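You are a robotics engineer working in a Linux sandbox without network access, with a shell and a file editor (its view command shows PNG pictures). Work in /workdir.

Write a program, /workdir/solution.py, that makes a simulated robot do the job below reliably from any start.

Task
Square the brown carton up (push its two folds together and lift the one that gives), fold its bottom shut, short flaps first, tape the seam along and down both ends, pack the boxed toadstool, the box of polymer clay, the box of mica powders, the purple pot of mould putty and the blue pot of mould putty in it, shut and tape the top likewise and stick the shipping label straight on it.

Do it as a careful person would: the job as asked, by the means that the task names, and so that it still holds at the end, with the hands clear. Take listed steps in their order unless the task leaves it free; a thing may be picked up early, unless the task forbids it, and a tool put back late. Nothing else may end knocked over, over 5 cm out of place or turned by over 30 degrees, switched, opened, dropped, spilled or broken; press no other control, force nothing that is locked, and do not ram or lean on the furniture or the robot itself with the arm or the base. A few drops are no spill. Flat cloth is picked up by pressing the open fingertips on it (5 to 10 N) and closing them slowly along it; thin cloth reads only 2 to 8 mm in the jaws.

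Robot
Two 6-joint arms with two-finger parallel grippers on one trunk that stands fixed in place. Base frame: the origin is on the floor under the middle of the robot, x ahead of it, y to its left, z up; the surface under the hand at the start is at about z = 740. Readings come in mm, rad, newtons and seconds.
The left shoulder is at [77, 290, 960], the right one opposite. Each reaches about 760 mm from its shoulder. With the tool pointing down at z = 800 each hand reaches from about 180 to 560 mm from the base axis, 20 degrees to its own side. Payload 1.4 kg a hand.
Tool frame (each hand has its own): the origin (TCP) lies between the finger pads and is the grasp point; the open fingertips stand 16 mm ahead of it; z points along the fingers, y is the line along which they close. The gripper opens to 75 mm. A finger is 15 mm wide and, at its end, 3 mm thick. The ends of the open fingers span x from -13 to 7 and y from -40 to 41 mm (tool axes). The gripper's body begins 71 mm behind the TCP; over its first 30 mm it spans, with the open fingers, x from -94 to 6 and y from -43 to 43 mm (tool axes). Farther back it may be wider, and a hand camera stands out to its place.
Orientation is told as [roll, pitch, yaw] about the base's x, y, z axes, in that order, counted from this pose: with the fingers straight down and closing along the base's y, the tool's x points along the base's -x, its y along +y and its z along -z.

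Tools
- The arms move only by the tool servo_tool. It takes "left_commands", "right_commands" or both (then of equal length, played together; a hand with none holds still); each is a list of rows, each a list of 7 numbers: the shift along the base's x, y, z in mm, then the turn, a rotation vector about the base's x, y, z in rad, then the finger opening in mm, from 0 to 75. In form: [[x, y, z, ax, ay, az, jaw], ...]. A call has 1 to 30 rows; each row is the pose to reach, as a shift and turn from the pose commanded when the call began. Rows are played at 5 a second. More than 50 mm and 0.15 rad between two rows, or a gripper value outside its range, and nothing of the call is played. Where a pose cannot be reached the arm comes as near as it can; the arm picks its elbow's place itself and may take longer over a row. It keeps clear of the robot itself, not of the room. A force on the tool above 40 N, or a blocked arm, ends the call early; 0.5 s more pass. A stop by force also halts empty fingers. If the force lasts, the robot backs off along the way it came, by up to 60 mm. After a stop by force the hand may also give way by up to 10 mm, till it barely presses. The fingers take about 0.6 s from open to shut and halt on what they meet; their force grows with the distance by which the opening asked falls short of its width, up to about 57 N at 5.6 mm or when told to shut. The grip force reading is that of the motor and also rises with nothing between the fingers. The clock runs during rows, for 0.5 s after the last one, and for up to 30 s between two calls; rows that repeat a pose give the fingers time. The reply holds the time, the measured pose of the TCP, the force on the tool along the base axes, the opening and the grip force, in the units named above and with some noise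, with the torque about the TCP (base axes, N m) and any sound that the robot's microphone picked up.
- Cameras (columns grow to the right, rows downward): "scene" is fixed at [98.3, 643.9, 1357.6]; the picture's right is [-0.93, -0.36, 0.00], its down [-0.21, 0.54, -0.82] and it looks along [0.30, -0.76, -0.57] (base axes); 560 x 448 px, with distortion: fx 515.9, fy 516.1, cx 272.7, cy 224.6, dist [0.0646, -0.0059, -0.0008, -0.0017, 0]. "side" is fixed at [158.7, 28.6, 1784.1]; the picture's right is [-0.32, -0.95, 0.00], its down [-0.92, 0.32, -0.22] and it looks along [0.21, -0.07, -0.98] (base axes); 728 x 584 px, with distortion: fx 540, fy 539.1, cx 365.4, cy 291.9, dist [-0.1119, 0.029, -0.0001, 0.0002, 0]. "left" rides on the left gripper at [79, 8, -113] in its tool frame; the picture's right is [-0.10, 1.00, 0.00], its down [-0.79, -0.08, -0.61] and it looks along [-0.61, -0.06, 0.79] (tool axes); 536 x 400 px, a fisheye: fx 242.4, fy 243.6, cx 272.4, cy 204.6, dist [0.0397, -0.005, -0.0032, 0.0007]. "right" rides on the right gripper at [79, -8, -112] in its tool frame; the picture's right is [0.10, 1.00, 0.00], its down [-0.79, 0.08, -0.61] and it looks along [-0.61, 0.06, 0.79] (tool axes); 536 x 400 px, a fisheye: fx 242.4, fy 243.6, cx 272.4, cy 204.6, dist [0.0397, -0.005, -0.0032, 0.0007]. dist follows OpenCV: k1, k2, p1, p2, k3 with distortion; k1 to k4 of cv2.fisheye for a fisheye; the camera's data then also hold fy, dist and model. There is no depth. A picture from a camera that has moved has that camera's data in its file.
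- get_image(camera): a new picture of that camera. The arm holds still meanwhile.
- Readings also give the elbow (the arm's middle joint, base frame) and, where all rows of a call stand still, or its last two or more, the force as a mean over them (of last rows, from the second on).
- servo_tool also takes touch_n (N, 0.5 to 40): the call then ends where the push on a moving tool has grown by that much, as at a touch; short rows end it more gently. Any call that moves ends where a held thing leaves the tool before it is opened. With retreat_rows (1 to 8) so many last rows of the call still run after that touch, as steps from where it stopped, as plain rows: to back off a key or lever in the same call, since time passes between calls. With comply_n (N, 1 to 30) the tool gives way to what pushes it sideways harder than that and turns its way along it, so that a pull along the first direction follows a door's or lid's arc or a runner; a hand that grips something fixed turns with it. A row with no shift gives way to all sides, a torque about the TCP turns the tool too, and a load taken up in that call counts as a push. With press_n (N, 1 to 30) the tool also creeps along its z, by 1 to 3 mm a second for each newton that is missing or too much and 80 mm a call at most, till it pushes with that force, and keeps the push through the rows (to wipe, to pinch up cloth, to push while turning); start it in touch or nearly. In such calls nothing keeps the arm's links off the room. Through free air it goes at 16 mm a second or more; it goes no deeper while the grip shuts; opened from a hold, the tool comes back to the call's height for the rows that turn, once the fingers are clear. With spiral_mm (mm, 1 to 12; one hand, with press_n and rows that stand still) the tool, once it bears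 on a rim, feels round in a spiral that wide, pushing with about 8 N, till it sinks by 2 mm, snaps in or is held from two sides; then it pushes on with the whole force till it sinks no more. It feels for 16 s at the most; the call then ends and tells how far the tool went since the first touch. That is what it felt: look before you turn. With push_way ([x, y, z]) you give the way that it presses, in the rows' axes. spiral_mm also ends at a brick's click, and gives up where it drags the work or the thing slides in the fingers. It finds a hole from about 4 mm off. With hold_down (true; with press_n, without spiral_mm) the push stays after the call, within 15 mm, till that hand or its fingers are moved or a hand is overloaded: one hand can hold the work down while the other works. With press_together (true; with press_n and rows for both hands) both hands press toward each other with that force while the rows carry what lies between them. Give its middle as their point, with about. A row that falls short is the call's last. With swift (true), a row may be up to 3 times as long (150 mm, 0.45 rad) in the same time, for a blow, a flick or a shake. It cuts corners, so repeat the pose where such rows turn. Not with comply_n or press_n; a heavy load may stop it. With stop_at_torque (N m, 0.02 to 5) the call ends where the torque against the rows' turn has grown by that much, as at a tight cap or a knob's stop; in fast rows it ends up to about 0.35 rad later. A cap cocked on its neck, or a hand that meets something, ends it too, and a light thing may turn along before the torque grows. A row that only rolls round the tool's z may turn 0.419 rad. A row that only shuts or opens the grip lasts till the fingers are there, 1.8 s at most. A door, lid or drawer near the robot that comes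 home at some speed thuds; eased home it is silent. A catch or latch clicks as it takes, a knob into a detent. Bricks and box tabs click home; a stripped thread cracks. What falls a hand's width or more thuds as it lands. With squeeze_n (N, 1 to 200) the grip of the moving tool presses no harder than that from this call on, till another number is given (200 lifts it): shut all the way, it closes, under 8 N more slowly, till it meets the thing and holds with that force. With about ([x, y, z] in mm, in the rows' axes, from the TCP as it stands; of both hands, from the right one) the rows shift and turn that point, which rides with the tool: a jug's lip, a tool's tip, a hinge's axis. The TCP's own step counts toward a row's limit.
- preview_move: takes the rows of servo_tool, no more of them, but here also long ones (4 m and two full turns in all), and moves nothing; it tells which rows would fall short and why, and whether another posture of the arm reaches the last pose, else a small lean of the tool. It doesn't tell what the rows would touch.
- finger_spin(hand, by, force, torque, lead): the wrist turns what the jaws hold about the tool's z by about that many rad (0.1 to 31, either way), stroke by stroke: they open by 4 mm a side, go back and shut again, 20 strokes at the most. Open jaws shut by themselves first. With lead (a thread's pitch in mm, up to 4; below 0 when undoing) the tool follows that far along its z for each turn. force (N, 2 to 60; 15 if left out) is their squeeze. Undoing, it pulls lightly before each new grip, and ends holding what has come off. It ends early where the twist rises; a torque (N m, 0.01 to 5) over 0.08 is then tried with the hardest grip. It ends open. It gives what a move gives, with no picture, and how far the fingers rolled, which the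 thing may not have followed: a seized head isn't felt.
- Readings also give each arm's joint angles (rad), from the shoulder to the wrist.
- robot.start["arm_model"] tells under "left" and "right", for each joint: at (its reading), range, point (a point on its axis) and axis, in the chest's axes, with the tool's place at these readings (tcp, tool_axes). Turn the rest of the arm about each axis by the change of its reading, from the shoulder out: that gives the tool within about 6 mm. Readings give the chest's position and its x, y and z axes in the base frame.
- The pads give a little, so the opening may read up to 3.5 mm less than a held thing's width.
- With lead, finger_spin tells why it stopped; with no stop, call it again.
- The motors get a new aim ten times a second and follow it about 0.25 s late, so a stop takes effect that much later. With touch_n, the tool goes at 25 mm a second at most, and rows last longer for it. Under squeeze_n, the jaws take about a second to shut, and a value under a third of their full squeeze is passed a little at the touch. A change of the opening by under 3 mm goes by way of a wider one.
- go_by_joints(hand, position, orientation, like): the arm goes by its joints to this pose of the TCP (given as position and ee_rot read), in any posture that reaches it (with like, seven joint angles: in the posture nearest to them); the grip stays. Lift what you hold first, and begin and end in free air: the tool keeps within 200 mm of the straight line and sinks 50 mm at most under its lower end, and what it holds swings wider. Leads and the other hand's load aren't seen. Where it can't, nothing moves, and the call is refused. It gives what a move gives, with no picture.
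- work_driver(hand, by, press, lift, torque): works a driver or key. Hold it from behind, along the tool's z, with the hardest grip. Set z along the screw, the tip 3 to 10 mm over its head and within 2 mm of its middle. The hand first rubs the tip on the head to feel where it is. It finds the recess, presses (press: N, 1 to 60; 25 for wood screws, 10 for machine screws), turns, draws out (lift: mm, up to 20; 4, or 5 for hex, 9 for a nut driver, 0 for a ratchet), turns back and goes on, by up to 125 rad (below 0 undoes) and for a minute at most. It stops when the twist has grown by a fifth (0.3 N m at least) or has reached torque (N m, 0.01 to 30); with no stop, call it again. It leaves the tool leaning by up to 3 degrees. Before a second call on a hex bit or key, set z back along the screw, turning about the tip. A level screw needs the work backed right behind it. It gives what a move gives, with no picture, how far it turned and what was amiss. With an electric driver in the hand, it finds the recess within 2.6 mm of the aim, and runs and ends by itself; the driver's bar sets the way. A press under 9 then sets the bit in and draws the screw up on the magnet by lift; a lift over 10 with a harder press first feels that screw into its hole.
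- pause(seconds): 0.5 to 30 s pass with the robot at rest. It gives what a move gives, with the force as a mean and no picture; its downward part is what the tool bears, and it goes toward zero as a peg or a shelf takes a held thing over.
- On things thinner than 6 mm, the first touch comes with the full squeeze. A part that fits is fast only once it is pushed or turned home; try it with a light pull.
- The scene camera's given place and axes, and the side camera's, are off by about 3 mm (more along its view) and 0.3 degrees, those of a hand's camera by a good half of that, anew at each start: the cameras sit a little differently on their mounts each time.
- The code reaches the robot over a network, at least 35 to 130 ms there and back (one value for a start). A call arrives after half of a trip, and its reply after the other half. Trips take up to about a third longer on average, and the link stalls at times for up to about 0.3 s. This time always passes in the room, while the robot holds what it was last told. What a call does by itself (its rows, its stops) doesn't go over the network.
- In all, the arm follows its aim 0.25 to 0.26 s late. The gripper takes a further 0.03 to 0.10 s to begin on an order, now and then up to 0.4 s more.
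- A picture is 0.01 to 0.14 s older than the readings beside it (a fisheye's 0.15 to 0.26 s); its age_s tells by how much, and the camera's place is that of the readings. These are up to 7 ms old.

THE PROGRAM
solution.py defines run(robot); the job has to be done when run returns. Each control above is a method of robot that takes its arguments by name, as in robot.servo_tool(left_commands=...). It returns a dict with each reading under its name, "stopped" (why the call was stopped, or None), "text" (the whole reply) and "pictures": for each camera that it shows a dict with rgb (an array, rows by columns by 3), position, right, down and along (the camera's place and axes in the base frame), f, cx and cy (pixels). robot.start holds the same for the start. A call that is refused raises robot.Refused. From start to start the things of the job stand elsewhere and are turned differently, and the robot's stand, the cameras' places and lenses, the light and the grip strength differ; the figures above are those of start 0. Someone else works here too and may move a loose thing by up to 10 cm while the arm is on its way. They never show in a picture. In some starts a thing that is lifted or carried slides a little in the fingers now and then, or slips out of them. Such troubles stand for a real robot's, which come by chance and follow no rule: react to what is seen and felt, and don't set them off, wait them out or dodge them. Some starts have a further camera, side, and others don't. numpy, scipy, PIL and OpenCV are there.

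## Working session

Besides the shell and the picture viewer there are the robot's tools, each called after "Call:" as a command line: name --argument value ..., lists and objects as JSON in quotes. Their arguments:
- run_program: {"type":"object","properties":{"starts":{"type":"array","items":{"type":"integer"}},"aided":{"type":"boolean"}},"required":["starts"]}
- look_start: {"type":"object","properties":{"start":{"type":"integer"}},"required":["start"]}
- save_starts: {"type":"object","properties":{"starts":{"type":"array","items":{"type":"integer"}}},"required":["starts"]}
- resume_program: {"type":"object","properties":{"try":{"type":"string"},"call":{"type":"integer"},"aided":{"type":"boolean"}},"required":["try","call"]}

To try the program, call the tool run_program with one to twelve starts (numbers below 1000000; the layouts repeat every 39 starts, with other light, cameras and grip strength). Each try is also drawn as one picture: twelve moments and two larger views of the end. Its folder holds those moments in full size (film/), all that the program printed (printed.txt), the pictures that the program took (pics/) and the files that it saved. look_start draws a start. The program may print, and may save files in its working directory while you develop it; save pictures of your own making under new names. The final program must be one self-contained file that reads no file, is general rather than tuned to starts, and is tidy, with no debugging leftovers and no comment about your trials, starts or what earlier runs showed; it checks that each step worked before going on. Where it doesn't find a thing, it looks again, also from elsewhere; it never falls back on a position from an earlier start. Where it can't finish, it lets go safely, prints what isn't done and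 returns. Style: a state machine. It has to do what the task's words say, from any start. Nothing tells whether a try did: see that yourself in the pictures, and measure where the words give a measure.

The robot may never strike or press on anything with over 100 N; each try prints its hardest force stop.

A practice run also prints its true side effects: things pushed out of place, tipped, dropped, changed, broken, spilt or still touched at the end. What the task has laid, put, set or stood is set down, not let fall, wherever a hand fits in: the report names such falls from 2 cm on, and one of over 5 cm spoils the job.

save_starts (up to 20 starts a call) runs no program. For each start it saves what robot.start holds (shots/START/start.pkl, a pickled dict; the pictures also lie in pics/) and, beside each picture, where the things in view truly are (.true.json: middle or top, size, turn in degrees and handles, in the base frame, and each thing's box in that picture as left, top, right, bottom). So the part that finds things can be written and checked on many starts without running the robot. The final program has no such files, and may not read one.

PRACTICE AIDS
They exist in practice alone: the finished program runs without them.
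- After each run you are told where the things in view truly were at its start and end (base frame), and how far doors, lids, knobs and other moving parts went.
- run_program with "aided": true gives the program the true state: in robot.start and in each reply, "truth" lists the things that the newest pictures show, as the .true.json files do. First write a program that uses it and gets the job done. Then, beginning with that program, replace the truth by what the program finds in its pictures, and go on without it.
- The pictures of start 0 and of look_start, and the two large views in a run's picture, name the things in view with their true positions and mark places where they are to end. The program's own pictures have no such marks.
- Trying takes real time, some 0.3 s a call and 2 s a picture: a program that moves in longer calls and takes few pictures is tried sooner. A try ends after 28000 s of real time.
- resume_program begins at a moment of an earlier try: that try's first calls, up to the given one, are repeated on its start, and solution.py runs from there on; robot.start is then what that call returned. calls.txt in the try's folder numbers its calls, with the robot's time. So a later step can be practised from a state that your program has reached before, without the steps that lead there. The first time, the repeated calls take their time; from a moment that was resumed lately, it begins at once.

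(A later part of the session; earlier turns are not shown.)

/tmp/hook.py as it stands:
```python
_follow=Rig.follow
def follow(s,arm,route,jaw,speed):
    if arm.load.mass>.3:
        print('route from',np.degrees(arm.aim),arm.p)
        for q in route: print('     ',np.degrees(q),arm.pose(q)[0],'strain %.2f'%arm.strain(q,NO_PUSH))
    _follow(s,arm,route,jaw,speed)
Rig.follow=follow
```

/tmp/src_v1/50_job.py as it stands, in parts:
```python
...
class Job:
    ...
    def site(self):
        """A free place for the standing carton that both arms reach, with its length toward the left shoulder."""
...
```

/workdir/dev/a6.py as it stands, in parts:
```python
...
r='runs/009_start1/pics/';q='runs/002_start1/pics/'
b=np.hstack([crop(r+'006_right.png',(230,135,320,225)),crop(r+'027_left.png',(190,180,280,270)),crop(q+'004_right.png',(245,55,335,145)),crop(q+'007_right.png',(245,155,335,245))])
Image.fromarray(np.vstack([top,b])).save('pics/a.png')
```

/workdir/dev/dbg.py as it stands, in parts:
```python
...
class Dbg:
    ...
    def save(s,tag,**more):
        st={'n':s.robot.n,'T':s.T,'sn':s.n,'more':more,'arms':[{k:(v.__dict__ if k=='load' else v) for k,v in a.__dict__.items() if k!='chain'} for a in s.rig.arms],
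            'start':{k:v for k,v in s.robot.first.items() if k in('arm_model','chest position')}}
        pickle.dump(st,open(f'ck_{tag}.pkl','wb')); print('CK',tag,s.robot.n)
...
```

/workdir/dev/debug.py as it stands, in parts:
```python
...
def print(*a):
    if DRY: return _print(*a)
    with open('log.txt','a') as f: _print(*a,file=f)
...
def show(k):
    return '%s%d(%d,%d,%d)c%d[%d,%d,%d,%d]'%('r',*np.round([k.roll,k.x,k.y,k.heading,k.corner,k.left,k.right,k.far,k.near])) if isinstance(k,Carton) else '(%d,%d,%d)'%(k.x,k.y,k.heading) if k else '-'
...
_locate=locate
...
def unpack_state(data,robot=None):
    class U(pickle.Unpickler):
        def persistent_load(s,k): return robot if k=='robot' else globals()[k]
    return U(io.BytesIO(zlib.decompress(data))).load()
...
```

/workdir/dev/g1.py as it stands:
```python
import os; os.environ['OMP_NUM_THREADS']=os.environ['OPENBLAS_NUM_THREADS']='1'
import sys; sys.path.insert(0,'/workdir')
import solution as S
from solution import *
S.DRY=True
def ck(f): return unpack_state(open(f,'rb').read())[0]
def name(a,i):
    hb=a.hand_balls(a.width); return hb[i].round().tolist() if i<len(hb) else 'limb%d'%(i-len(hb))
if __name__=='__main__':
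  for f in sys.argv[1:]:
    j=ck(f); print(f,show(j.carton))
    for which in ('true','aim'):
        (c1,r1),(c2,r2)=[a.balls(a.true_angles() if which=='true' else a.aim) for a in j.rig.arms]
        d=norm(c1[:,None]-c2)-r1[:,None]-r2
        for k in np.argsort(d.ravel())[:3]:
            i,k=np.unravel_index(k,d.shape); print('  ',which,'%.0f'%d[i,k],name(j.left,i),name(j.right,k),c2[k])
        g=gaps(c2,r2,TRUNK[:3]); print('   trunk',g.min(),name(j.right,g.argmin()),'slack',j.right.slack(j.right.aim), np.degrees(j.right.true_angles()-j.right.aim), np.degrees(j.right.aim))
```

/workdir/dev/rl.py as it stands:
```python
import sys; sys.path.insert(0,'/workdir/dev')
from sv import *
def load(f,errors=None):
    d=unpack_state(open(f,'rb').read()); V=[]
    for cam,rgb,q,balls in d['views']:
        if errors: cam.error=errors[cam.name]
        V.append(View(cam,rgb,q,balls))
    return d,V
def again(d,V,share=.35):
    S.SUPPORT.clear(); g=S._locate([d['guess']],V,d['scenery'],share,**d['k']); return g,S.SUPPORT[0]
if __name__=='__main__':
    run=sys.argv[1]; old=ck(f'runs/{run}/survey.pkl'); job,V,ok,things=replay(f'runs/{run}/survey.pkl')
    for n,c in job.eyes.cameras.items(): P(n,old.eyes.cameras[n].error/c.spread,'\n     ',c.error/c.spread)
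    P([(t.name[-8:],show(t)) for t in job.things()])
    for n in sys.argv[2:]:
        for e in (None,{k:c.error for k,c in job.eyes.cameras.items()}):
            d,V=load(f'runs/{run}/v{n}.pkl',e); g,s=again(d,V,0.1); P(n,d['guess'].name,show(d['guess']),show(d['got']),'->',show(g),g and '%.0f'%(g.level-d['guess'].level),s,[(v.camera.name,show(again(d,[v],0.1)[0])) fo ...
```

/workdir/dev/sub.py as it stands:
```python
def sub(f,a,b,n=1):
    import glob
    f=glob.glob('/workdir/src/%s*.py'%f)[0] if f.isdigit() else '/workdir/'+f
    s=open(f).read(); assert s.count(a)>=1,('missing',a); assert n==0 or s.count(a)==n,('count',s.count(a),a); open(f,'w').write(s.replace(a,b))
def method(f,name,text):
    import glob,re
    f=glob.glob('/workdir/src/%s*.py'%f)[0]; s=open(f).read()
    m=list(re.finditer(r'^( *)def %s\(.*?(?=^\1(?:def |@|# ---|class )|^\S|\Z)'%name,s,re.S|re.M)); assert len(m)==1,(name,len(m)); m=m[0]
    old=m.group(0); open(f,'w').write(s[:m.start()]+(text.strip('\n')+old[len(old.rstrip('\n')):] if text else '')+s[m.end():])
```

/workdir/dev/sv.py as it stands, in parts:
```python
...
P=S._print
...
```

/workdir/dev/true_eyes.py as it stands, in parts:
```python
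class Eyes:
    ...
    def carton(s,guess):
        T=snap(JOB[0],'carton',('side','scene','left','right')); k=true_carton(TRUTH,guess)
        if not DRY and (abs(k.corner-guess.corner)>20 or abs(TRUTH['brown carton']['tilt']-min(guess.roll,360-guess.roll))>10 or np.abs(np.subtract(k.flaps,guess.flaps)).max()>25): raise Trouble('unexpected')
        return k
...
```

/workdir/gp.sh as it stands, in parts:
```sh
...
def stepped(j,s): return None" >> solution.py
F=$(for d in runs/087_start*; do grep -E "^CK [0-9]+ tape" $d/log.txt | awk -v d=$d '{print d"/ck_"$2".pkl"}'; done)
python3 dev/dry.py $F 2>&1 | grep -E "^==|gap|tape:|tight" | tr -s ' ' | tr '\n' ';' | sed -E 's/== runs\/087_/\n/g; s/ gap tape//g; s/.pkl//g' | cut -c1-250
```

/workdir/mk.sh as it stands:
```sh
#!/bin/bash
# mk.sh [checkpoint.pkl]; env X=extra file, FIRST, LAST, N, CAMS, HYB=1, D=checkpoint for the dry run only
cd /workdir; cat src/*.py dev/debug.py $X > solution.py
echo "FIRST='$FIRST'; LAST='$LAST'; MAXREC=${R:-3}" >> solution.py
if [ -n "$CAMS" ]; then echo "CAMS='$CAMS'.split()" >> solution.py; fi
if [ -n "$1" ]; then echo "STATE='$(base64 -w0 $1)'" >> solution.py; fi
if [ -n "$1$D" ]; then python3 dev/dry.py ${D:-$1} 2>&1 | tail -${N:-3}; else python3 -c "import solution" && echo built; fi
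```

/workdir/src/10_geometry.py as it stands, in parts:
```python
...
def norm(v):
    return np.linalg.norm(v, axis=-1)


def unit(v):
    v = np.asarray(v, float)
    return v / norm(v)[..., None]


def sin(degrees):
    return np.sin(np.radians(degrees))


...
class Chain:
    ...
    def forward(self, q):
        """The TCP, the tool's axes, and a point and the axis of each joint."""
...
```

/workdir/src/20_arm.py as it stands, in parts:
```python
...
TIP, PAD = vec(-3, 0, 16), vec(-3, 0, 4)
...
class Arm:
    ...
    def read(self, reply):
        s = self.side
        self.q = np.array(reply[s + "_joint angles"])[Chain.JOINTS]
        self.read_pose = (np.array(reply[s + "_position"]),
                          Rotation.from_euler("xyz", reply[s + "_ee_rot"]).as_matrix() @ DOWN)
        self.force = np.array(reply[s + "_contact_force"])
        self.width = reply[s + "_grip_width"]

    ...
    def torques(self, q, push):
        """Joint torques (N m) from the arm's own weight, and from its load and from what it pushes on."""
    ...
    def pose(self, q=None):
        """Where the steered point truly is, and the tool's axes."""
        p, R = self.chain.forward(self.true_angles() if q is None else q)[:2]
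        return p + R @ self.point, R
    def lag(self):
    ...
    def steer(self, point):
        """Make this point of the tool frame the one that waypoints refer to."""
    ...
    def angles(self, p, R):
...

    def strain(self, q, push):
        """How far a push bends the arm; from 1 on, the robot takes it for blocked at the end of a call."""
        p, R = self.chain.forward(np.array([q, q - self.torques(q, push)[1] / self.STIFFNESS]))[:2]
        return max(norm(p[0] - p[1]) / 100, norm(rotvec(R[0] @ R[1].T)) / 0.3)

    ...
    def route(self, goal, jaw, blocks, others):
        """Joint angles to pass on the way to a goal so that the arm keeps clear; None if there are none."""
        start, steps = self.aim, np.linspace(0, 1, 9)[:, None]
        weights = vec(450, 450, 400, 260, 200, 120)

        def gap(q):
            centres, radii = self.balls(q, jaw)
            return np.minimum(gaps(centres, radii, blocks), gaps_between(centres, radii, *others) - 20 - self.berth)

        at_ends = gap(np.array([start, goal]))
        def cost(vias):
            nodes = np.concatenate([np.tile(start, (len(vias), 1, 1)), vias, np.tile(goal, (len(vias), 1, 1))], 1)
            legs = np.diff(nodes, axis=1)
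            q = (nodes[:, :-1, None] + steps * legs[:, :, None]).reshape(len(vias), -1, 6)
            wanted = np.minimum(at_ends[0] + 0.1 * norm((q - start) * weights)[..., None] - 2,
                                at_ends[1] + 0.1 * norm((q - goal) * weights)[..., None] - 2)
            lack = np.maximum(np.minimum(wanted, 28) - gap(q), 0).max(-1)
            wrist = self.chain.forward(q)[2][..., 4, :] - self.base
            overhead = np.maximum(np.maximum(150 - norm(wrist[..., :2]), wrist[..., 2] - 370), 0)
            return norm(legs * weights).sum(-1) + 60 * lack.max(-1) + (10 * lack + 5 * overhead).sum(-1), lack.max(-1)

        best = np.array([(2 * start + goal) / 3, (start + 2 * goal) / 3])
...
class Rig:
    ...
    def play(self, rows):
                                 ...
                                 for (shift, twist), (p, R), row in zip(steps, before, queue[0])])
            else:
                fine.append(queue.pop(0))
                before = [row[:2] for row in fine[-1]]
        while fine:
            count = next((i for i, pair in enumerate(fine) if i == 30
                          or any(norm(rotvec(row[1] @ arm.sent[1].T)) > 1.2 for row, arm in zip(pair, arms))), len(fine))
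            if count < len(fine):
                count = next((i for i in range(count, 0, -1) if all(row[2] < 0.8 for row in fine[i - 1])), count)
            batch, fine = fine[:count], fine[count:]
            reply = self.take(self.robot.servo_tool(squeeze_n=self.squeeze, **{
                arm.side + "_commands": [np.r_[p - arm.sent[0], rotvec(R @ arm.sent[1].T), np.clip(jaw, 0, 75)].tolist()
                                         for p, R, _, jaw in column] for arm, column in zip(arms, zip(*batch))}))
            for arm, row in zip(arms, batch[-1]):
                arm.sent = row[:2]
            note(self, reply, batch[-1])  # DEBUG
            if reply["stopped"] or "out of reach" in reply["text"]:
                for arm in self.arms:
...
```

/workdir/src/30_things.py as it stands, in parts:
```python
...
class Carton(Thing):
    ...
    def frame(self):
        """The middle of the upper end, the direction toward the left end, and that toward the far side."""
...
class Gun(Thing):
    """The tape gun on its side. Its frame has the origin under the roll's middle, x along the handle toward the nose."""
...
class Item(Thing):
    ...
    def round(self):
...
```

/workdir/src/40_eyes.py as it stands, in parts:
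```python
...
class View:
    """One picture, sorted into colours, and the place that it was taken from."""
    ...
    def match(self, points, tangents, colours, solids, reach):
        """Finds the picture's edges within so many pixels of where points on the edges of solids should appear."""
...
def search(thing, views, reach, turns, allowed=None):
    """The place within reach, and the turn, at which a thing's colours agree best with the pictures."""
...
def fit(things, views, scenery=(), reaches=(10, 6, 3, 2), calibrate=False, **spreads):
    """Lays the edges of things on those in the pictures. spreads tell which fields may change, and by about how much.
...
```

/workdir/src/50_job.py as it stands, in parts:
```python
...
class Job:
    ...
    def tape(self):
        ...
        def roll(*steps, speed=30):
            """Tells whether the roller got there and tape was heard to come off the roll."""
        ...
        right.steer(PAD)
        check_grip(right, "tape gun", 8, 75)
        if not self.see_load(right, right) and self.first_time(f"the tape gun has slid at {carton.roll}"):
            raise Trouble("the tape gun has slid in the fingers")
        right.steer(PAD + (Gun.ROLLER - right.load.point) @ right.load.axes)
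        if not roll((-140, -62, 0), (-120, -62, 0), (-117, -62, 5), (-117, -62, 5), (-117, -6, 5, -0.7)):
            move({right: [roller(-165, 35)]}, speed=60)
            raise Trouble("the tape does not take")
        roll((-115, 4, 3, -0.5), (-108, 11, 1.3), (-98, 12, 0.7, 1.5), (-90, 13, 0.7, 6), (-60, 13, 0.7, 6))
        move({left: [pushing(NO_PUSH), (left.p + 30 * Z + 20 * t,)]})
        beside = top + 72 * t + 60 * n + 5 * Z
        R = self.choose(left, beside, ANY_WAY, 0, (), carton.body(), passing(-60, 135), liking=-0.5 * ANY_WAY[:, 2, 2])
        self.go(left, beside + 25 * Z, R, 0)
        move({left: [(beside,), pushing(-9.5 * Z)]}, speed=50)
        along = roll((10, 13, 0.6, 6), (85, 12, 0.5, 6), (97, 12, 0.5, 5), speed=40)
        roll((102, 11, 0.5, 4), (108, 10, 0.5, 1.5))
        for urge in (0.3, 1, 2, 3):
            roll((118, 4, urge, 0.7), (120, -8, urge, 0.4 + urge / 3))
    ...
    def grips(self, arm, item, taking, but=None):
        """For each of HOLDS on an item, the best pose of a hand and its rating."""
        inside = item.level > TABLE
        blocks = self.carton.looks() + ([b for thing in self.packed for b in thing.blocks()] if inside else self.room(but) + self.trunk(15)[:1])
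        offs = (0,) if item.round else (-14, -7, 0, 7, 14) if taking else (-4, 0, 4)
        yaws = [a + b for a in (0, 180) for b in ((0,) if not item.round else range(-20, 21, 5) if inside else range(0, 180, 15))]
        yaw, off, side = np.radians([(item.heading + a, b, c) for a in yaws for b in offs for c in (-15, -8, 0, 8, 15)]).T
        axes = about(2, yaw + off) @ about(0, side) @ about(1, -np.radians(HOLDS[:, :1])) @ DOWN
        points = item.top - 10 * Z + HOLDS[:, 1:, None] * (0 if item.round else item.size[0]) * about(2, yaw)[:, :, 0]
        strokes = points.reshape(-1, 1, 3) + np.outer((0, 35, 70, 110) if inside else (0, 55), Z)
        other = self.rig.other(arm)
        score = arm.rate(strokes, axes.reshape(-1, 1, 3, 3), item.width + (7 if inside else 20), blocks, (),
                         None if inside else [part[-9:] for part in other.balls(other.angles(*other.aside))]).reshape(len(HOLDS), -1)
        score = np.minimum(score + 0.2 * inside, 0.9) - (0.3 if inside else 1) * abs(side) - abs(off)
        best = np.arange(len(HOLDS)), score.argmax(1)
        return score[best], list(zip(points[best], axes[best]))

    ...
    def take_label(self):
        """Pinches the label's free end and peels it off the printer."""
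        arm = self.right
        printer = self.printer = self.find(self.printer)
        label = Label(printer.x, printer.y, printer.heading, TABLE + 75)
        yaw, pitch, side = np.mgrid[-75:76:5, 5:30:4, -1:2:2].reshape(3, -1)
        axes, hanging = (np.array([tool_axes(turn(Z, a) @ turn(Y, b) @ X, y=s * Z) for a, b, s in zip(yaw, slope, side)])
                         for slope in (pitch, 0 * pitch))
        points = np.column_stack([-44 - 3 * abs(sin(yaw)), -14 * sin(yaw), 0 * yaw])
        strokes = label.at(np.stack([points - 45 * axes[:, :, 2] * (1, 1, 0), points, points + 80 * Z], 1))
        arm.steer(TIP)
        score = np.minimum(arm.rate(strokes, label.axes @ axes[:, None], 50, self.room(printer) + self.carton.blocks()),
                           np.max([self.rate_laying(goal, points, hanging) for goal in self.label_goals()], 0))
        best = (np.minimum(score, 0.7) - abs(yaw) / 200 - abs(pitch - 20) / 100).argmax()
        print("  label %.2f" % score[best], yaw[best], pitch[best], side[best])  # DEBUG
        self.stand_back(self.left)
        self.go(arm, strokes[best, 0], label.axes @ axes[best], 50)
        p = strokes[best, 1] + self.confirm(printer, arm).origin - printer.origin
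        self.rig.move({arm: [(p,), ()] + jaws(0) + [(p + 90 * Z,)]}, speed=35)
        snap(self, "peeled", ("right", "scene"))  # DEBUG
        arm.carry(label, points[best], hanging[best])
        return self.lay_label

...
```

```bash
cd /workdir && cat > /tmp/q7.py <<'E'
import sys,glob,re; sys.path.insert(0,'/workdir/dev')
from rl import *
out=[]
for run in sorted(glob.glob('runs/08[578]_start*'))[int(sys.argv[1])::2]:
    for l in open(run+'/log.txt'):
        m=re.match(r'(\d+) (confirm|pack) ',l)
        if not m: continue
        d=unpack_state(open(f'{run}/v{int(m[1]):03d}.pkl','rb').read())
        for raw in d['views']:
            cam=raw[0]
            if not cam.arm or np.degrees(raw[2][2])>75: continue
            v=View(*raw); cam.jitter=np.repeat((.2,.0003,1e-6,.002,10,.003),(3,3,3,3,3,2)); p=v.p
            s=fit([d['guess'],*d['scenery']],[v],(),(30,20,12,6,3,2),x=1,y=1,heading=.5)[1][0]
            o=cam.arm.chain.forward(v.q+cam.error[6:12])[2]; u=unit(o[3]-o[1]); o0=cam.arm.nominal.forward(v.q+cam.error[6:12])[2]
            if s[0]>50 and s[0]>.6*s[1]: out.append((int(run.split('start')[1]),cam.arm.sign,np.degrees(v.q[2]),(o[3]-o0[3])@u,(v.p-p)@u,norm(np.cross(v.p-p,u)),s[0]))
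pickle.dump(out,open('/tmp/q7_%s.pkl'%sys.argv[1],'wb'))
E
python3 /tmp/q7.py 0 & python3 /tmp/q7.py 1; wait; python3 -c "
import pickle,numpy as np
A=np.array(sum([pickle.load(open('/tmp/q7_%d.pkl'%i,'rb')) for i in (0,1)],[])); A=A[A[:,2].argsort()]; print(len(A))
print('; '.join('%d%s q%d s%d e%d/%d'%(a[0],'lr'[int(a[1]<0)],*np.round(a[2:6])) for a in A if a[2]<48 or abs(a[3])>9))
for lo,hi in((20,35),(35,45),(45,55),(55,65),(65,75)):
    B=A[(A[:,2]>lo)&(A[:,2]<=hi)]; print(lo,hi,len(B),np.polyfit(B[:,3],B[:,4],1).round(2))
"
```

```text
486
54r q17 s3 e-5/0; 28l q18 s-15 e3/5; 2l q18 s-8 e-5/0; 37l q18 s-4 e1/2; 33l q21 s-8 e-1/1; 37l q21 s-4 e0/3; 0l q22 s5 e-1/3; 20r q23 s-1 e0/1; 31l q24 s2 e0/2; 2l q24 s-6 e-3/3; 7l q24 s-10 e-1/1; 30l q24 s-3 e0/1; 20r q25 s-1 e0/1; 24l q26 s-5 e4/4; 22l q26 s2 e-2/2; 56l q27 s-1 e2/3; 21r q27 s8 e-5/0; 33l q28 s-8 e-2/3; 20r q28 s-1 e2/2; 68l q28 s-1 e-1/1; 25l q28 s-3 e0/2; 21l q28 s-7 e3/2; 24l q28 s-5 e2/3; 6l q28 s1 e0/1; 3l q28 s-7 e2/0; 25r q29 s4 e-2/1; 32l q29 s-1 e1/2; 35r q29 s18 e-16/4; 26r q30 s16 e-6/0; 38l q30 s-2 e2/2; 28l q30 s-14 e0/4; 45l q30 s-4 e1/6; 25l q30 s-3 e-1/1; 8l q30 s-4 e0/3; 35l q30 s-2 e2/1; 56l q31 s-1 e-1/4; 35r q31 s18 e-15/6; 35r q31 s17 e-12/3; 8r q31 s-5 e-1/2; 56r q32 s-3 e-1/3; 31r q32 s5 e-2/2; 45l q32 s-4 e1/1; 35r q32 s17 e-13/2; 35r q32 s17 e-12/2; 46l q32 s-11 e0/1; 68l q34 s-2 e0/1; 68r q34 s2 e-2/3; 0r q34 s-2 e-1/1; 4l q34 s-4 e1/1; 26r q34 s18 e-5/1; 35r q34 s17 e-10/2; 22r q35 s-3 e0/0; 2r q35 s3 e1/1; 22r q35 s-8 e0/1; 20r q35 s-1 e0/2; 20r q36 s-1 e0/3; 30l q36 s-3 e1/2; 25r q36 s3 e-1/1; 20r q37 s-1 e1/1; 26l q37 s-10 e-1/4; 68l q37 s-2 e1/0; 31l q37 s2 e0/2; 30l q37 s-4 e-3/1; 8l q38 s-4 e2/2; 46l q38 s-12 e-3/4; 27l q38 s0 e1/4; 20l q39 s10 e0/2; 22l q39 s7 e-2/1; 38r q39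 s-1 e-2/2; 8l q39 s-4 e1/3; 21l q40 s-4 e2/4; 12l q40 s-6 e3/6; 68l q40 s-2 e-2/1; 21l q40 s-4 e4/4; 54l q41 s6 e-2/2; 68r q41 s0 e3/1; 26r q41 s16 e-3/1; 10l q41 s3 e1/3; 23r q41 s-12 e0/1; 10l q41 s7 e-3/3; 56r q41 s-1 e-1/2; 27l q41 s-1 e2/2; 15r q42 s2 e0/0; 32l q42 s2 e-1/1; 68l q42 s-2 e-1/3; 22r q43 s-8 e-2/2; 26r q43 s18 e0/1; 8l q43 s-4 e1/4; 7l q43 s-14 e-1/3; 20l q43 s9 e0/1; 54l q43 s6 e0/2; 28l q43 s-18 e-1/2; 56r q43 s-1 e-1/1; 20r q43 s-1 e2/0; 32r q44 s-2 e2/1; 10l q44 s3 e2/2; 68l q44 s-1 e-1/4; 28l q45 s-12 e0/2; 68l q45 s-2 e-1/1; 38l q45 s0 e0/1; 24l q46 s-4 e1/0; 3l q46 s-7 e0/1; 56l q47 s-1 e0/2; 0l q47 s5 e2/2; 28r q47 s6 e-1/0; 12l q47 s-6 e1/1; 26l q47 s-10 e0/5; 20r q47 s-1 e2/1; 33r q47 s7 e-1/3; 21r q47 s8 e0/2; 3r q48 s-1 e-5/1; 33l q48 s-7 e0/1; 20l q48 s14 e-2/2; 20l q49 s9 e-1/0; 20l q49 s9 e0/0; 28l q50 s-12 e1/3; 20l q50 s9 e-1/2; 20l q51 s9 e0/2; 20l q51 s10 e1/2; 26r q51 s16 e-2/0; 37r q52 s-9 e-2/2; 12r q53 s12 e0/0; 46r q55 s16 e-4/3; 7r q56 s11 e-3/4; 26r q56 s15 e0/3; 46l q57 s-10 e1/2; 26r q58 s15 e1/2; 46l q58 s-10 e0/3; 26r q59 s10 e2/1; 26r q62 s13 e2/2; 20l q62 s11 e1/1; 26r q62 s16 e-1/2; 20l q63 s11 e1/2; 26r q63 s15 e-1/1; 28l q63 s-17 e0/1; 26r q64 s17 e-1/1; 24r q65 s16 e-1/1; 26r q65 s14 e-1/1; 7l q66 s-9 e0/3; 46r q66 s17 e-3/1; 7l q66 s-9 e1/3; 23l q67 s-10 e1/2; 7r q67 s13 e-2/2; 24r q68 s10 e1/1; 24r q68 s9 e2/1; 24r q68 s9 e2/1; 26r q68 s15 e1/3; 46r q68 s11 e0/2; 46r q68 s11 e0/2; 46r q69 s11 e1/2; 35r q69 s13 e0/0; 26l q69 s-11 e1/2; 26l q69 s-11 e1/2; 12r q70 s11 e3/1; 35r q70 s13 e0/2; 35r q70 s13 e-1/1; 35r q73 s14 e0/1; 24r q74 s14 e1/1; 23r q75 s-11 e1/7; 12r q75 s10 e1/1; 24r q75 s15 e0/1; 33r q75 s10 e0/2; 24r q75 s11 e2/1
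20 35 50 [-0.45 -1.67]
35 45 45 [-0.03 -0.08]
45 55 85 [-0.06  0.09]
55 65 130 [0.   0.28]
65 75 172 [0.   0.72]
```

```bash
cd /workdir; for s in 54 68; do grep -B4 -A2 "does not take" runs/088_start$s/log.txt | cut -c1-170; grep -E "in hand|roll-1[0-9][0-9]" runs/088_start$s/log.txt | grep -B1 roll | cut -c1-120; done; grep -c "does not take" runs/08[3-8]*/log.txt | grep -v ":0"; grep -h "roll-1[0-9][0-9]" runs/08[78]*/log.txt | sed -E 's/^[0-9]+ //; s/l\([-0-9,]*\)w[0-9]+//; s/ +/ /g; s/w22//; s/roll//' | tr '\n' ';' | cut -c1-2200
```

```text
29 confirm gun (471,-598,19) guess (0,1,0,0) err - 190/215/0% 
30 see_load gun (609,-364,0) guess (-1,-1,0,0) err - 68/122/7% 
  in hand [ 0.1  0.4 -0.5] [-0.2  0.4 -0.1]
31 roll-88,-3,-8   l(2,-5,5)w36 r(-20,20,-2)w22 
tape: the tape does not take
TROUBLE [('tape', 1898)] 
32 trouble   l(2,-5,5)w36 r(2,3,4)w22 
  in hand [-0.8 -0.3 -0.2] [-0.2  0.4  0. ]
47 roll-120,0,-5   l(-1,-3,5)w34 r(2,-2,0)w22 riprip
--
  in hand [-0.3  0.4 -0. ] [-0.4  0.3  0.2]
133 roll-119,3,-5   l(0,-2,4)w34 r(4,1,1)w22 ripsnapriprip
29 confirm gun (466,-596,20) guess (-1,0,0,0) err - 195/223/0% 
30 see_load gun (622,-320,0) guess (0,2,0,4) err - 63/102/0% 
  in hand [-0.6 -1.  -4.5] [-0.  -0.2  0.5]
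31 roll-89,-2,-8   l(4,-6,5)w34 r(-20,19,-3)w22 
tape: the tape does not take
TROUBLE [('tape', 1898)] 
32 trouble   l(4,-6,6)w34 r(0,4,3)w22 
  in hand [-0.1 -0.4 -2.2] [ 0.1 -0.2  0.4]
47 roll-115,0,-5   l(0,-2,4)w34 r(-1,1,1)w22 riprip
--
  in hand [ 0.9  0.2 -1.8] [ 0.1 -0.6  0.1]
124 roll-117,2,-7   l(-1,-3,5)w36 r(2,1,-1)w22 ripsnapriprip
runs/087_start20/log.txt:1
runs/088_start54/log.txt:1
runs/088_start68/log.txt:1
-121,0,-2 bb=90 fb=90 lb=90 lw=88 rb=90 (472,-111,866|157,90) r(5,-1,4) rip;-119,1,-8 bt=90 ft=90 lt=90 lw=88 rt=90 (528,-7,792|141,90) r(3,0,-3) ripsnapriprip;-117,1,-5 bb=90 fb=90 lb=90 lw=88 rb=90 (379,-163,866|134,90) r(2,0,0) riprip;-117,3,-5 bt=90 ft=90 lt=90 lw=88 rt=90 (494,-66,792|133,90) r(3,2,0) ripsnapriprip;-120,1,-4 bb=90 fb=90 lb=90 lw=88 rb=90 (379,-212,866|132,90) r(3,-2,1) riprip;-118,4,-5 bt=90 ft=90 lt=90 lw=88 rt=90 (511,-106,792|129,90) r(4,2,1) ripsnapriprip;-117,1,-1 bb=90 fb=90 lb=90 lw=88 rb=90 (349,-156,866|131,90) r(1,1,4) riprip;-117,1,-7 bt=90 fb=90 ft=90 lt=90 lw=88 rt=90 (462,-65,792|132,90) r(1,0,-2) ripsnapriprip;-116,0,-5 bb=90 fb=90 lb=90 lw=88 rb=90 (367,-169,866|134,90) r(-1,0,0) riprip;-117,1,-6 bt=90 ft=90 lt=90 lw=88 rt=90 (484,-56,792|134,90) r(2,1,-1) ripsnapriprip;-116,0,-5 bb=90 fb=90 lb=90 lw=88 rb=90 (358,-237,866|128,90) r(0,0,1) riprip;-118,3,-6 bt=90 ft=90 lt=90 lw=88 rt=90 (483,-153,792|128,90) r(4,1,0) ripsnapriprip;-119,0,-2 bb=90 fb=90 lb=90 lw=88 rb=90 (415,-208,866|137,90) r(1,-2,3) riprip;-116,1,-5 bt=90 ft=90 lt=90 lw=88 rt=90 (532,-90,792|134,90) r(1,1,0) ripsnapriprip;-118,0,-6 bb=90 fb=90 lb=90 lw=88 rb=90 (360,-242,866|126,90) r(1,-1,-1) riprip;-118,4,-5 bt=90 ft=90 lt=90 lw=88 rt=90 (471,-157,792|125,90) r(5,1,1) ripsnapriprip;-116,0,-6 bb=90 fb=90 lb=90 lw=88 rb=90 (370,-162,866|135,90) r(-1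,1,0) riprip;-119,2,-4 bt=90 ft=90 lt=90 lw=88 rt=90 (488,-49,792|129,90) r(4,0,1) ripsnapriprip;-118,0,-4 bb=90 fb=90 lb=90 lw=88 rb=90 (361,-165,866|134,90) r(1,-1,1) riprip;-119,3,-5 bt=90 ft=90 lt=90 lw=88 rt=90 (491,-48,792|131,90) r(4,0,0) ripsnapriprip;-117,0,-7 bb=90 fb=90 lb=90 lw=88 rb=90 (308,-211,866|126,90) r(0,-1,-1) riprip;-119,2,-6 bt=90 ft=90 lt=90 lw=88 rt=90 (421,-118,792|125,90) r(3,-1,0) ripsnapriprip;-117,0,-5 r(1,0,0) riprip;-119,3,-5 r(4,1,1) ripsnapriprip;-117,0,-6 r(0,0,0) riprip;-107,-2,12 r(30,-36,0) rip;-114,-1,-7 r(-3,1,-1) riprip;-121,3,-5 r(6,-1,1) ripsnapriprip;-118,0,-6 r(1,-1,0) riprip;-118,1,-6 r(2,0,0) ripsnapriprip;-118,0,-4 r(1,-1,2) riprip;-115,2,-4 r(1,2,1) ripsnapriprip;-120,0,-2 r(2,-3,4) riprip;-121,2,-8 r(5,-1,-3) ripsnapriprip;-118,0,-4 r(1,-1,1) riprip;-119,2,-6 r(3,
```

```bash
cd /workdir && for s in 54 68; do grep -B10 -A9 "does not take" runs/088_start$s/log.txt | grep -E "carton|pressed" | cut -c1-150; done; grep -B3 -A5 "roll-107" runs/088*/log.txt | cut -c1-150; grep -B8 -A5 "does not take" runs/087_start20/log.txt | cut -c1-170;  ls runs/088_start54/pics/*_right.png | sed 's/.*\///; s/_right.png//' | sort -n | awk '$1>235 && $1<330' | tr '\n' ' '
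```

```text
25 find carton r90(465,-228,129)c91[90,88,44,52] guess (1,2,0,-1,0,2,8,0) err - 250/305/0% 
26 confirm carton r90(465,-227,129)c90[90,94,44,54] guess (0,-1,0,1,0,-6,0,-2) err - 165/198/0% 
27 pressed   l(2,-4,5)w36 r(1,0,1)w75 
28 confirm carton r90(465,-227,128)c90[44,88,86,86] guess (1,-1,1,1,46,2,4,4) err - 145/169/0% 
34 find carton r90(444,-201,129)c90[88,90,50,50] guess (21,-25,-1,0,2,0,40,40) err - 187/226/0% 
25 find carton r90(477,-189,131)c90[88,90,48,50] guess (-1,0,0,-1,2,0,4,2) err - 217/273/0% 
26 confirm carton r90(476,-188,131)c90[88,90,48,52] guess (1,-1,0,0,0,0,0,-2) err - 143/156/0% 
27 pressed   l(3,-4,5)w34 r(-2,1,-2)w75 
28 confirm carton r90(474,-190,131)c90[50,90,86,86] guess (3,2,0,0,40,0,4,4) err - 125/142/0% 
34 find carton r90(453,-168,132)c90[88,90,52,52] guess (22,-22,-1,0,2,0,38,38) err - 198/254/0% 
runs/088_start33/log.txt-30 see_load gun (578,-232,1) guess (2,0,-2,0) err - 61/98/0% 
runs/088_start33/log.txt-  in hand [-2.6 -2.1 -0.4] [-1.4  0.9 -0.3]
runs/088_start33/log.txt-31 roll-117,0,-6   l(0,0,3)w35 r(0,0,0)w22 riprip
runs/088_start33/log.txt:32 roll-107,-2,12   l(1,1,3)w35 r(30,-36,0)w22 rip
runs/088_start33/log.txt-33 roll91,-3,14   l(-5,1,0)w0 r(1,-6,3)w22 snaprip
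runs/088_start33/log.txt-34 roll102,-2,15   l(-6,1,0)w0 r(2,-5,6)w22 
runs/088_start33/log.txt-35 roll109,-1,14   l(-6,1,0)w0 r(6,-9,22)w22 rip
runs/088_start33/log.txt-36 roll112,1,14   l(-6,1,0)w0 r(6,-5,23)w22 
runs/088_start33/log.txt-37 roll119,5,14   l(-5,1,0)w0 r(4,3,23)w22 rip
42 confirm carton r90(498,-37,157)c88[88,88,46,53] guess (2,0,-1,1,-2,0,2,-1) err (0,-1,-1,2,-12,-8,0,-5) 99/116/2% 
43 pressed bb=90 fb=90 lb=90 lw=88 rb=90 (470,-106,866|156,90) l(-1,0,1)w33 r(-1,0,-1)w75 
44 confirm carton r90(498,-39,157)c88[90,90,90,90] guess (2,2,-1,1,0,0,0,0) err (-1,1,-1,3,0,0,-4,0) 94/117/1% 
CK 439 tape t=729
45 confirm gun (482,-465,37) guess (-4,0,-1,0) err (-3,-1,-1,0) 142/169/0% 
46 see_load gun (685,-88,0) guess (0,-1,0,1) err - 95/134/0% 
  in hand [-0.1  1.8 -0.9] [ 0.1 -0.2  0.4]
47 roll-93,6,11 bb=90 fb=90 lb=90 lw=88 rb=90 (470,-105,866|156,90) l(-1,1,2)w34 r(-19,16,17)w22 riprip
tape: the tape does not take
TROUBLE [('tape', 1896)] snap
48 trouble bb=90 fb=90 lb=90 lw=88 rb=90 (470,-105,866|156,90) l(-1,1,2)w34 r(-2,5,-2)w22 
CK 461 recover t=770
49 put bb=90 fb=90 lb=90 lw=88 (469,-108,866|156,90) l(0,1,2)w74 r(1,0,1)w22 
50 find carton r90(497,-41,157)c88[90,90,90,90] guess (0,3,-1,3,0,0,0,0) err (0,0,-1,1,0,0,0,0) 231/295/0% 
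254 288 294 299 307 319 
```

```bash
cd /workdir && grep -A22 "roll-107" runs/088_start33/log.txt | tail -17 | cut -c1-150; cat > /tmp/q1.py <<'E'
import sys,glob,re; sys.path.insert(0,'/workdir/dev')
from g1 import *
for run in sorted(glob.glob('runs/08[78]_start*')):
    m=re.search(r'CK (\d+) tape',open(run+'/log.txt').read())
    if not m: continue
    j=ck(f'{run}/ck_{m[1]}.pkl'); a=j.left
    print(run[-2:],'site %d at %d'%(norm((j.site.origin-a.base)[:2]),norm((j.carton.origin-a.base)[:2])),np.degrees(a.aim).round().astype(int),'push %.1f'%a.push[2],'F',a.force,'sent-read',(a.sent[0]-a.read_pose[0]).round(),'lag %.0f'%a.lag()[2])
E
python3 /tmp/q1.py
```

```text
38 roll132,15,15   l(-6,1,-1)w0 r(3,20,24)w22 
39 roll36,-47,9   l(-6,1,0)w0 r(21,-92,72)w22 riprip
40 put   l(1,2,0)w75 r(5,-1,8)w22 rip+rip+snap
41 confirm gun (401,-495,14) guess (-11,0,0,0) err - 112/143/0% 
42 find carton - guess - err NONE 40/300/39% 
43 find carton r90(354,-41,114)c89[90,90,90,90] guess (72,-62,19,0,0,0,0,0) err - 41/300/39% 176/238/0% 63/252/27% 
44 find carton r90(354,-42,114)c90[90,90,90,90] guess (0,1,0,0,0,0,0,0) err - 159/233/0% 
CK 333 place_carton t=581
45 confirm carton r90(355,-43,114)c91[90,90,90,90] guess (-1,1,0,-1,0,0,0,0) err - 115/171/0% 
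46 find carton r90(427,-102,131)c89[90,90,90,90] guess (3,2,2,1,0,0,0,0) err - 211/279/0% 
CK 350 tape t=613
47 confirm gun (401,-495,14) guess (0,0,0,0) err - 122/153/0% 
48 see_load gun (577,-232,1) guess (2,0,-2,1) err - 56/95/0% 
  in hand [-2.8 -2.3 -1.5] [-1.7  1.  -0.3]
49 roll-114,-1,-7   l(-1,1,3)w34 r(-3,1,-1)w22 riprip
50 roll-60,-1,13   l(0,2,2)w34 r(-1,-1,1)w22 riprip
  tight tape 1902 left 0.21
20 site 552 at 551 [40 40 62 51 97 14] push -9.5 F [ 2.9 -3.1  9.8] sent-read [-24.  17. -47.] lag -1
21 site 544 at 546 [47 40 65 44 90  2] push -9.5 F [ 3.1 -2.2 11.2] sent-read [-26.  28. -50.] lag -4
22 site 596 at 591 [51 41 65 34 91  2] push -9.5 F [ 2.4 -2.  11.6] sent-read [-26.  32. -67.] lag -3
23 site 538 at 536 [47 38 69 43 89 -2] push -9.5 F [ 2.  -1.1 11. ] sent-read [-28.  25. -46.] lag -3
24 site 544 at 548 [49 39 67 43 90  2] push -9.5 F [ 3.7 -2.3  9.9] sent-read [-24.  27. -50.] lag -2
25 site 614 at 607 [53 44 63 31 90  1] push -9.5 F [ 2.  -3.1 11.5] sent-read [-30.  37. -68.] lag -3
26 site 608 at 607 [47 44 65 26 92  3] push -9.2 F [-0.1  1.1 12.9] sent-read [-34.  34. -76.] lag -6
27 site 608 at 609 [54 43 64 30 89  1] push -9.5 F [ 1.6 -2.5 11.2] sent-read [-26.  37. -75.] lag -4
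28 site 544 at 544 [46 42 61 46 90  1] push -9.5 F [ 0.5 -0.3  9.3] sent-read [-26.  25. -48.] lag -3
30 site 552 at 545 [48 42 61 48 90  2] push -9.5 F [ 1.  -0.8  9.9] sent-read [-23.  25. -46.] lag -3
31 site 554 at 558 [56 41 63 45 90  2] push -9.5 F [ 2.9 -2.9 11. ] sent-read [-21.  28. -50.] lag -3
32 site 544 at 545 [47 38 67 44 89 -2] push -9.5 F [ 2.1 -1.5 11.1] sent-read [-24.  25. -48.] lag -2
33 site 545 at 544 [47 39 67 41 89  0] push -9.5 F [-2.3  2.1  7.5] sent-read [-27.  27. -50.] lag -3
35 site 544 at 546 [47 40 64 46 89 -1] push -9.5 F [1.  0.1 8.2] sent-read [-23.  25. -47.] lag -2
37 site 544 at 540 [48 39 67 44 91  3] push -9.5 F [ 1.  -0.5  9.6] sent-read [-24.  26. -48.] lag -4
38 site 552 at 553 [44 41 63 45 91  3] push -9.5 F [ 0.7 -1.3 10.3] sent-read [-25.  25. -51.] lag -3
45 site 576 at 574 [56 42 64 38 91  3] push -9.5 F [ 2.9 -2.6 10.9] sent-read [-25.  33. -59.] lag -4
46 site 539 at 541 [48 40 63 46 89 -1] push -9.5 F [-0.5  0.   7.9] sent-read [-25.  26. -46.] lag -2
54 site 662 at 664 [52 47 64 16 91  1] push -8.0 F [-2.5  3.8  8.7] sent-read [-31.  36. -89.] lag -6
56 site 583 at 582 [59 41 64 38 89  0] push -9.5 F [ 1.6 -1.6 10. ] sent-read [-22.  34. -60.] lag -3
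68 site 637 at 641 [49 47 61 23 90  1] push -8.6 F [1.4 0.1 9.2] sent-read [-33.  38. -80.] lag -5
```

```bash
cd /workdir && cat > /tmp/q5.py <<'E'
import sys; sys.path.insert(0,'/workdir/dev')
from rl import *
ims=[]
for r,n in ((54,30),(54,46),(68,30),(68,46),(33,30),(33,48),(37,30)):
    try: d,V=load(f'runs/088_start{r}/v0{n}.pkl')
    except Exception: continue
    c=d['scenery'][1]; g=S._locate([c],V,d['scenery'][:1],.2); a=[v.camera.arm for v in V if v.camera.arm][0]; t=c.frame()[1]
    a.steer(PAD+(Gun.ROLLER-a.load.point)@a.load.axes); q=a.aim; dq=a.torques(q,5*t)[1]/a.STIFFNESS-a.torques(q,0*t)[1]/a.STIFFNESS
    P(r,n,show(c),show(g),np.degrees(q).round(),'free travel',np.array([t,np.cross(t,Z),Z])@(a.pose(q-dq)[0]-a.pose(q)[0]),'strain %.2f'%a.strain(q,5*t))
    if len(ims)<3 and n==30: ims.append(V[0].raw[1])
Image.fromarray(np.hstack(ims)).save('/tmp/a.png')
E
python3 /tmp/q5.py
```

```text
54 30 r90(465,-227,128)c90[90,90,90,90] r90(465,-228,129)c90[82,90,88,90] [-18.  19.  82.  29.  44. -38.] free travel [105.  -11.5  -5.4] strain 0.68
54 46 r90(437,-204,131)c88[90,90,90,90] r90(438,-206,130)c88[86,90,86,88] [-16.  14.  89.  28.  44. -38.] free travel [104.8 -12.   -5.3] strain 0.69
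68 30 r90(474,-190,131)c90[90,90,90,90] r90(473,-190,132)c90[90,90,88,90] [-13.  23.  79.  29.  46. -36.] free travel [104.1 -12.4  -6.2] strain 0.67
68 46 r90(454,-169,133)c92[90,90,90,90] r90(453,-168,133)c90[90,90,88,88] [-10.  18.  85.  26.  47. -34.] free travel [103.  -14.   -6.7] strain 0.66
33 30 r90(426,-104,133)c90[90,90,90,90] r90(426,-105,133)c90[90,90,88,90] [ -2.   6. 100.  19.  54. -27.] free travel [ 95.2 -19.6  -8.7] strain 0.62
33 48 r90(427,-102,131)c89[90,90,90,90] r90(426,-101,130)c89[90,90,90,90] [ -1.   5. 101.  18.  55. -26.] free travel [ 93.5 -20.3  -8.9] strain 0.61
```

View /tmp/a.png

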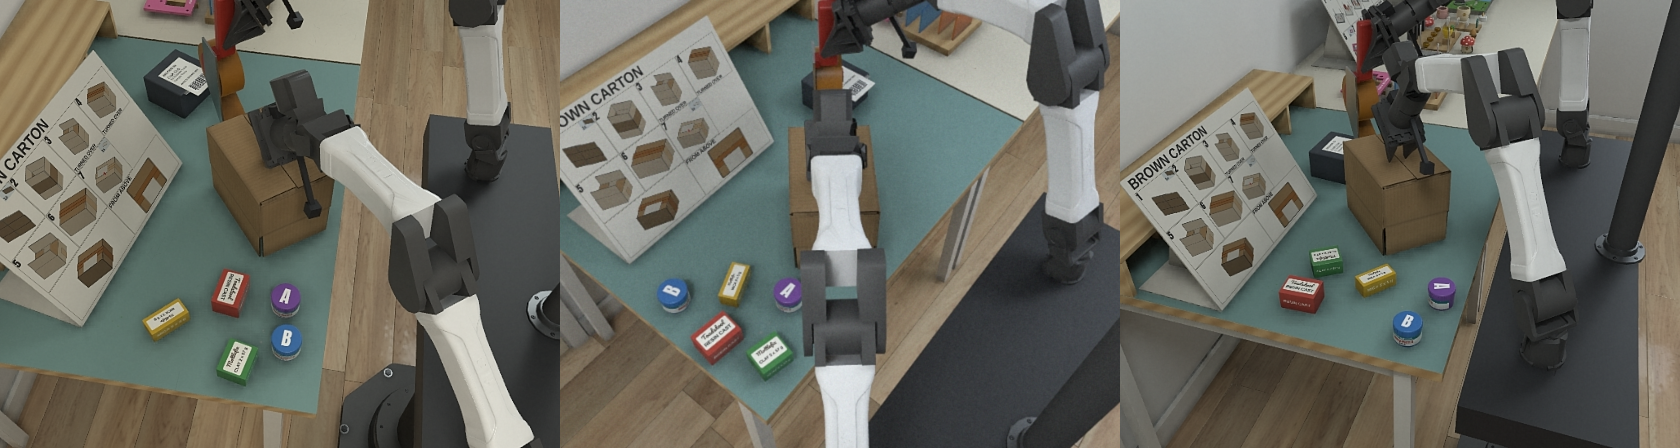

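```bash
cd /workdir && cp -r src old/src_v11 && cat > /tmp/e.py <<'E'
import sys; sys.path.insert(0,'/workdir/dev')
from sub import *
sub('20','''            wrist = self.chain.forward(q)[2][..., 4, :] - self.base
            overhead = np.maximum(np.maximum(150 - norm(wrist[..., :2]), wrist[..., 2] - 370), 0)
            return norm(legs * weights).sum(-1) + 60 * lack.max(-1) + (10 * lack + 5 * overhead).sum(-1), lack.max(-1)
''','''            p, R, joints, _ = self.chain.forward(q)
            wrist, lever = joints[..., 4, :] - self.base, p + R @ self.load.middle - joints[..., 3, :]
            overhead = np.maximum(np.maximum(150 - norm(wrist[..., :2]), wrist[..., 2] - 370), 0)
            burden = np.maximum(self.load.mass * norm(lever[..., :2]) - 85, 0)
            return (norm(legs * weights).sum(-1) + 60 * lack.max(-1) + (10 * lack + 5 * overhead + 5 * burden).sum(-1),
                    lack.max(-1))
''')
sub('20','''                count = next((i for i in range(count, 0, -1) if all(row[2] < 0.8 for row in fine[i - 1])), count)
''','''                limit = 0.5 if any(arm.load.mass > 0.3 and not arm.push.any() for arm in arms) else 0.8
                count = next((i for i in range(count, 0, -1) if all(row[2] < limit for row in fine[i - 1])), count)
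''')
sub('50','''        points = np.column_stack([-44 - 3 * abs(sin(yaw)), -14 * sin(yaw), 0 * yaw])
''','''        depth = -47 + 3 * min(self.visits["take_label"], 3) + pitch / 12 - 3 * abs(sin(yaw))
        points = np.column_stack([depth, -14 * sin(yaw), 0 * yaw])
''')
sub('50','''        score = np.minimum(score + 0.2 * inside, 0.9) - (0.3 if inside else 1) * abs(side) - abs(off)
''','''        score = np.minimum(score + 0.2 * inside, 0.9) - (0.3 if inside else 1) * abs(side) - abs(off) - arm.shortfall(points, axes) / 30
''')
sub('20','''    def strain(self, q, push):''','''    def shortfall(self, p, R):
        """About how far the arm truly stays short of a pose; nearly stretched, it loses the reach that calibration added."""
        return max(0, self.chain.base[0] - self.base[0]) * np.clip(3.5 * (0.7 - self.angles(p, R)[..., 2]), 0, 1)

    def strain(self, q, push):''')
sub('50','''        roll((-115, 4, 3, -0.5), (-108, 11, 1.3), (-98, 12, 0.7, 1.5), (-90, 13, 0.7, 6), (-60, 13, 0.7, 6))
''','''        for climb in ([(-115, 4, 3, -0.5), (-108, 11, 1.3), (-98, 12, 0.7, 1.5)], [(-98, 16, 1.5, -0.3)] * 3, [(-98, 20, 2, -1)] * 3):
            roll(*climb, (-90, 13, 0.7, 6), (-60, 13, 0.7, 6))
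            if norm(right.lag()) < 18:
                break
''')
E
python3 /tmp/e.py; cat all.sh; X=/tmp/hook.py LAST=inspect N=60 D="runs/088_start35/ck_252.pkl runs/088_start35/ck_854.pkl runs/088_start33/ck_350.pkl" ./mk.sh | grep -v roll | cut -c1-150
```

```text
#!/bin/bash
# dry run on synthetic layouts (env A, B: globs)
cd /workdir; ./mk.sh >/dev/null; python3 dev/syn.py >/dev/null 2>&1; python3 dev/dry.py syn/${A:-0?}.pkl > /tmp/d0.txt 2>&1 & python3 dev/dry.py syn/${B:-1?}.pkl > /tmp/d1.txt 2>&1; wait
cat /tmp/d0.txt /tmp/d1.txt | grep -v -E "^CK|box|pot of|park|in hand|The job|^time" | tr -s ' ' | tr '\n' ';' | sed -E 's/== syn\//\n/g; s/.pkl//g; s/tight //g; s/fold_long_flaps/long/g; s/ 1[0-9]{3}| 2[0-9]{3}//g' | cut -c1-200
== runs/088_start35/ck_252.pkl
route from [-67.1  10.6 129.   34.7  64.  104.1] [ 505.5 -533.2  863. ]
      [-78.9   2.7  86.3  81.9  63.5  91. ] [ 453.8 -576.6 1087.9] strain 0.30
      [-18.5   3.1  61.1  70.8  39.9 -42.1] [ 440.  -290.  1016.3] strain 0.38
      [ -2.1   4.4 101.1  19.2  52.7 -27.5] [ 528.3 -214.8  857.5] strain 0.44
  in hand [0. 0. 0.] [0. 0. 0.]
route from [ 84.5   2.8  84.4  39.9 141.4  -6.8] [ 256.2   79.6 1147.8]
      [ 49.3   2.9  59.7  60.6 164.1 -15.8] [ 399.5 -181.4 1291.8] strain 0.18
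      [  0.4   1.7  80.9  21.1 100.1  74.2] [ 583.8 -283.1 1243.2] strain 0.63
      [-67.1  16.9 132.7  24.8  64.  104.1] [ 305.7 -535.7  821.7] strain 0.30
Not done: packing the box of polymer clay, packing the boxed toadstool, packing the box of mica powders, packing the purple pot of mould putty, packin
time 92 cpu 1
== runs/088_start35/ck_854.pkl
route from [-63.9  15.5 122.8  36.8  63.8 102.5] [ 527.5 -523.5  863. ]
      [-74.8   8.5  79.9  81.9  63.4  90.4] [ 480.  -573.8 1088.4] strain 0.30
      [-19.8  -5.9  89.4  51.6  39.8 -42.3] [ 441.2 -298.7  941.8] strain 0.38
      [ -3.3   7.4 115.1   2.4  52.6 -27.6] [ 531.  -225.4  783. ] strain 0.44
  in hand [0. 0. 0.] [0. 0. 0.]
route from [ 83.2   0.4 104.1  22.6 141.3  -6.8] [ 264.8   74.4 1073.3]
      [ 82.9  13.2  50.1  63.5 141.1  -7.1] [ 264.8   74.4 1233.3] strain 0.22
      [-63.8   6.4 104.4  64.2  63.8 102.6] [ 328.7 -542.3  981.7] strain 0.31
      [-63.9  21.3 126.3  27.6  63.8 102.5] [ 328.7 -542.3  821.7] strain 0.30
Not done: sticking the label on, putting the tape gun back
time 91 cpu 1
== runs/088_start33/ck_350.pkl
route from [-63.8  16.2 122.   36.4  63.9 102.6] [ 518.7 -526.3  863. ]
      [-58.2  12.8 105.3  34.7  39.5 -14. ] [ 362.4 -407.7  827.6] strain 0.19
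      [ -9.7  -2.6  87.2  51.8  96.7 -28.1] [ 370.8 -453.   929. ] strain 0.32
      [ -1.4   5.3 100.9  17.6  55.2 -26.1] [ 525.6 -215.2  857.5] strain 0.45
  in hand [0. 0. 0.] [0. 0. 0.]
  tight tape 1917 left 0.22
route from [ 81.9   6.4  81.8  38.8 141.1  -7.4] [ 264.1   88.7 1147.8]
      [ -2.2  11.8  86.2  18.2 164.5 -40. ] [ 460.7 -483.5 1173.6] strain 0.19
      [-22.    5.9 101.8  17.2  91.4  12.5] [ 516.6 -471.6 1032.7] strain 0.40
      [-63.8  22.  125.4  27.3  63.9 102.5] [ 319.8 -545.2  821.7] strain 0.30
Not done: packing the box of polymer clay, packing the boxed toadstool, packing the box of mica powders, packing the purple pot of mould putty, packin
time 101 cpu 2
```

```bash
cd /workdir && cat > /tmp/e.py <<'E'
import sys; sys.path.insert(0,'/workdir/dev')
from sub import *
sub('20','''            lack = np.maximum(np.minimum(wanted, 28) - gap(q), 0).max(-1)
''','')
sub('20','''            burden = np.maximum(self.load.mass * norm(lever[..., :2]) - 85, 0)
            return (norm(legs * weights).sum(-1) + 60 * lack.max(-1) + (10 * lack + 5 * overhead + 5 * burden).sum(-1),
                    lack.max(-1))
''','''            burden = np.maximum(self.load.mass * norm(lever[..., :2]) - 88, 0) / 3
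            lack = np.maximum((np.minimum(wanted, 28) - gap(q)).max(-1), burden)
            return norm(legs * weights).sum(-1) + 60 * lack.max(-1) + (10 * lack + 5 * overhead).sum(-1), lack.max(-1)
''')
sub('20','"""Joint angles to pass on the way to a goal so that the arm keeps clear; None if there are none."""','"""Joint angles to pass on the way to a goal so that the arm keeps clear and holds no load far out; or None."""')
E
python3 /tmp/e.py; X=/tmp/hook.py LAST=inspect N=600 D="$(for s in 32 33 35 37 38 45 46 54 56 68; do for n in $(grep -E '^CK [0-9]+ tape' runs/088_start$s/log.txt | cut -d' ' -f2); do echo runs/088_start$s/ck_$n.pkl; done; done)" ./mk.sh | grep -E -o "strain 0.[4-9].|^tape:.*" | sort | uniq -c
```

```text
      2 strain 0.40
      4 strain 0.41
      3 strain 0.42
      6 strain 0.43
      8 strain 0.44
      6 strain 0.45
      2 strain 0.46
      2 strain 0.47
      2 strain 0.49
      1 strain 0.52
      1 strain 0.54
```

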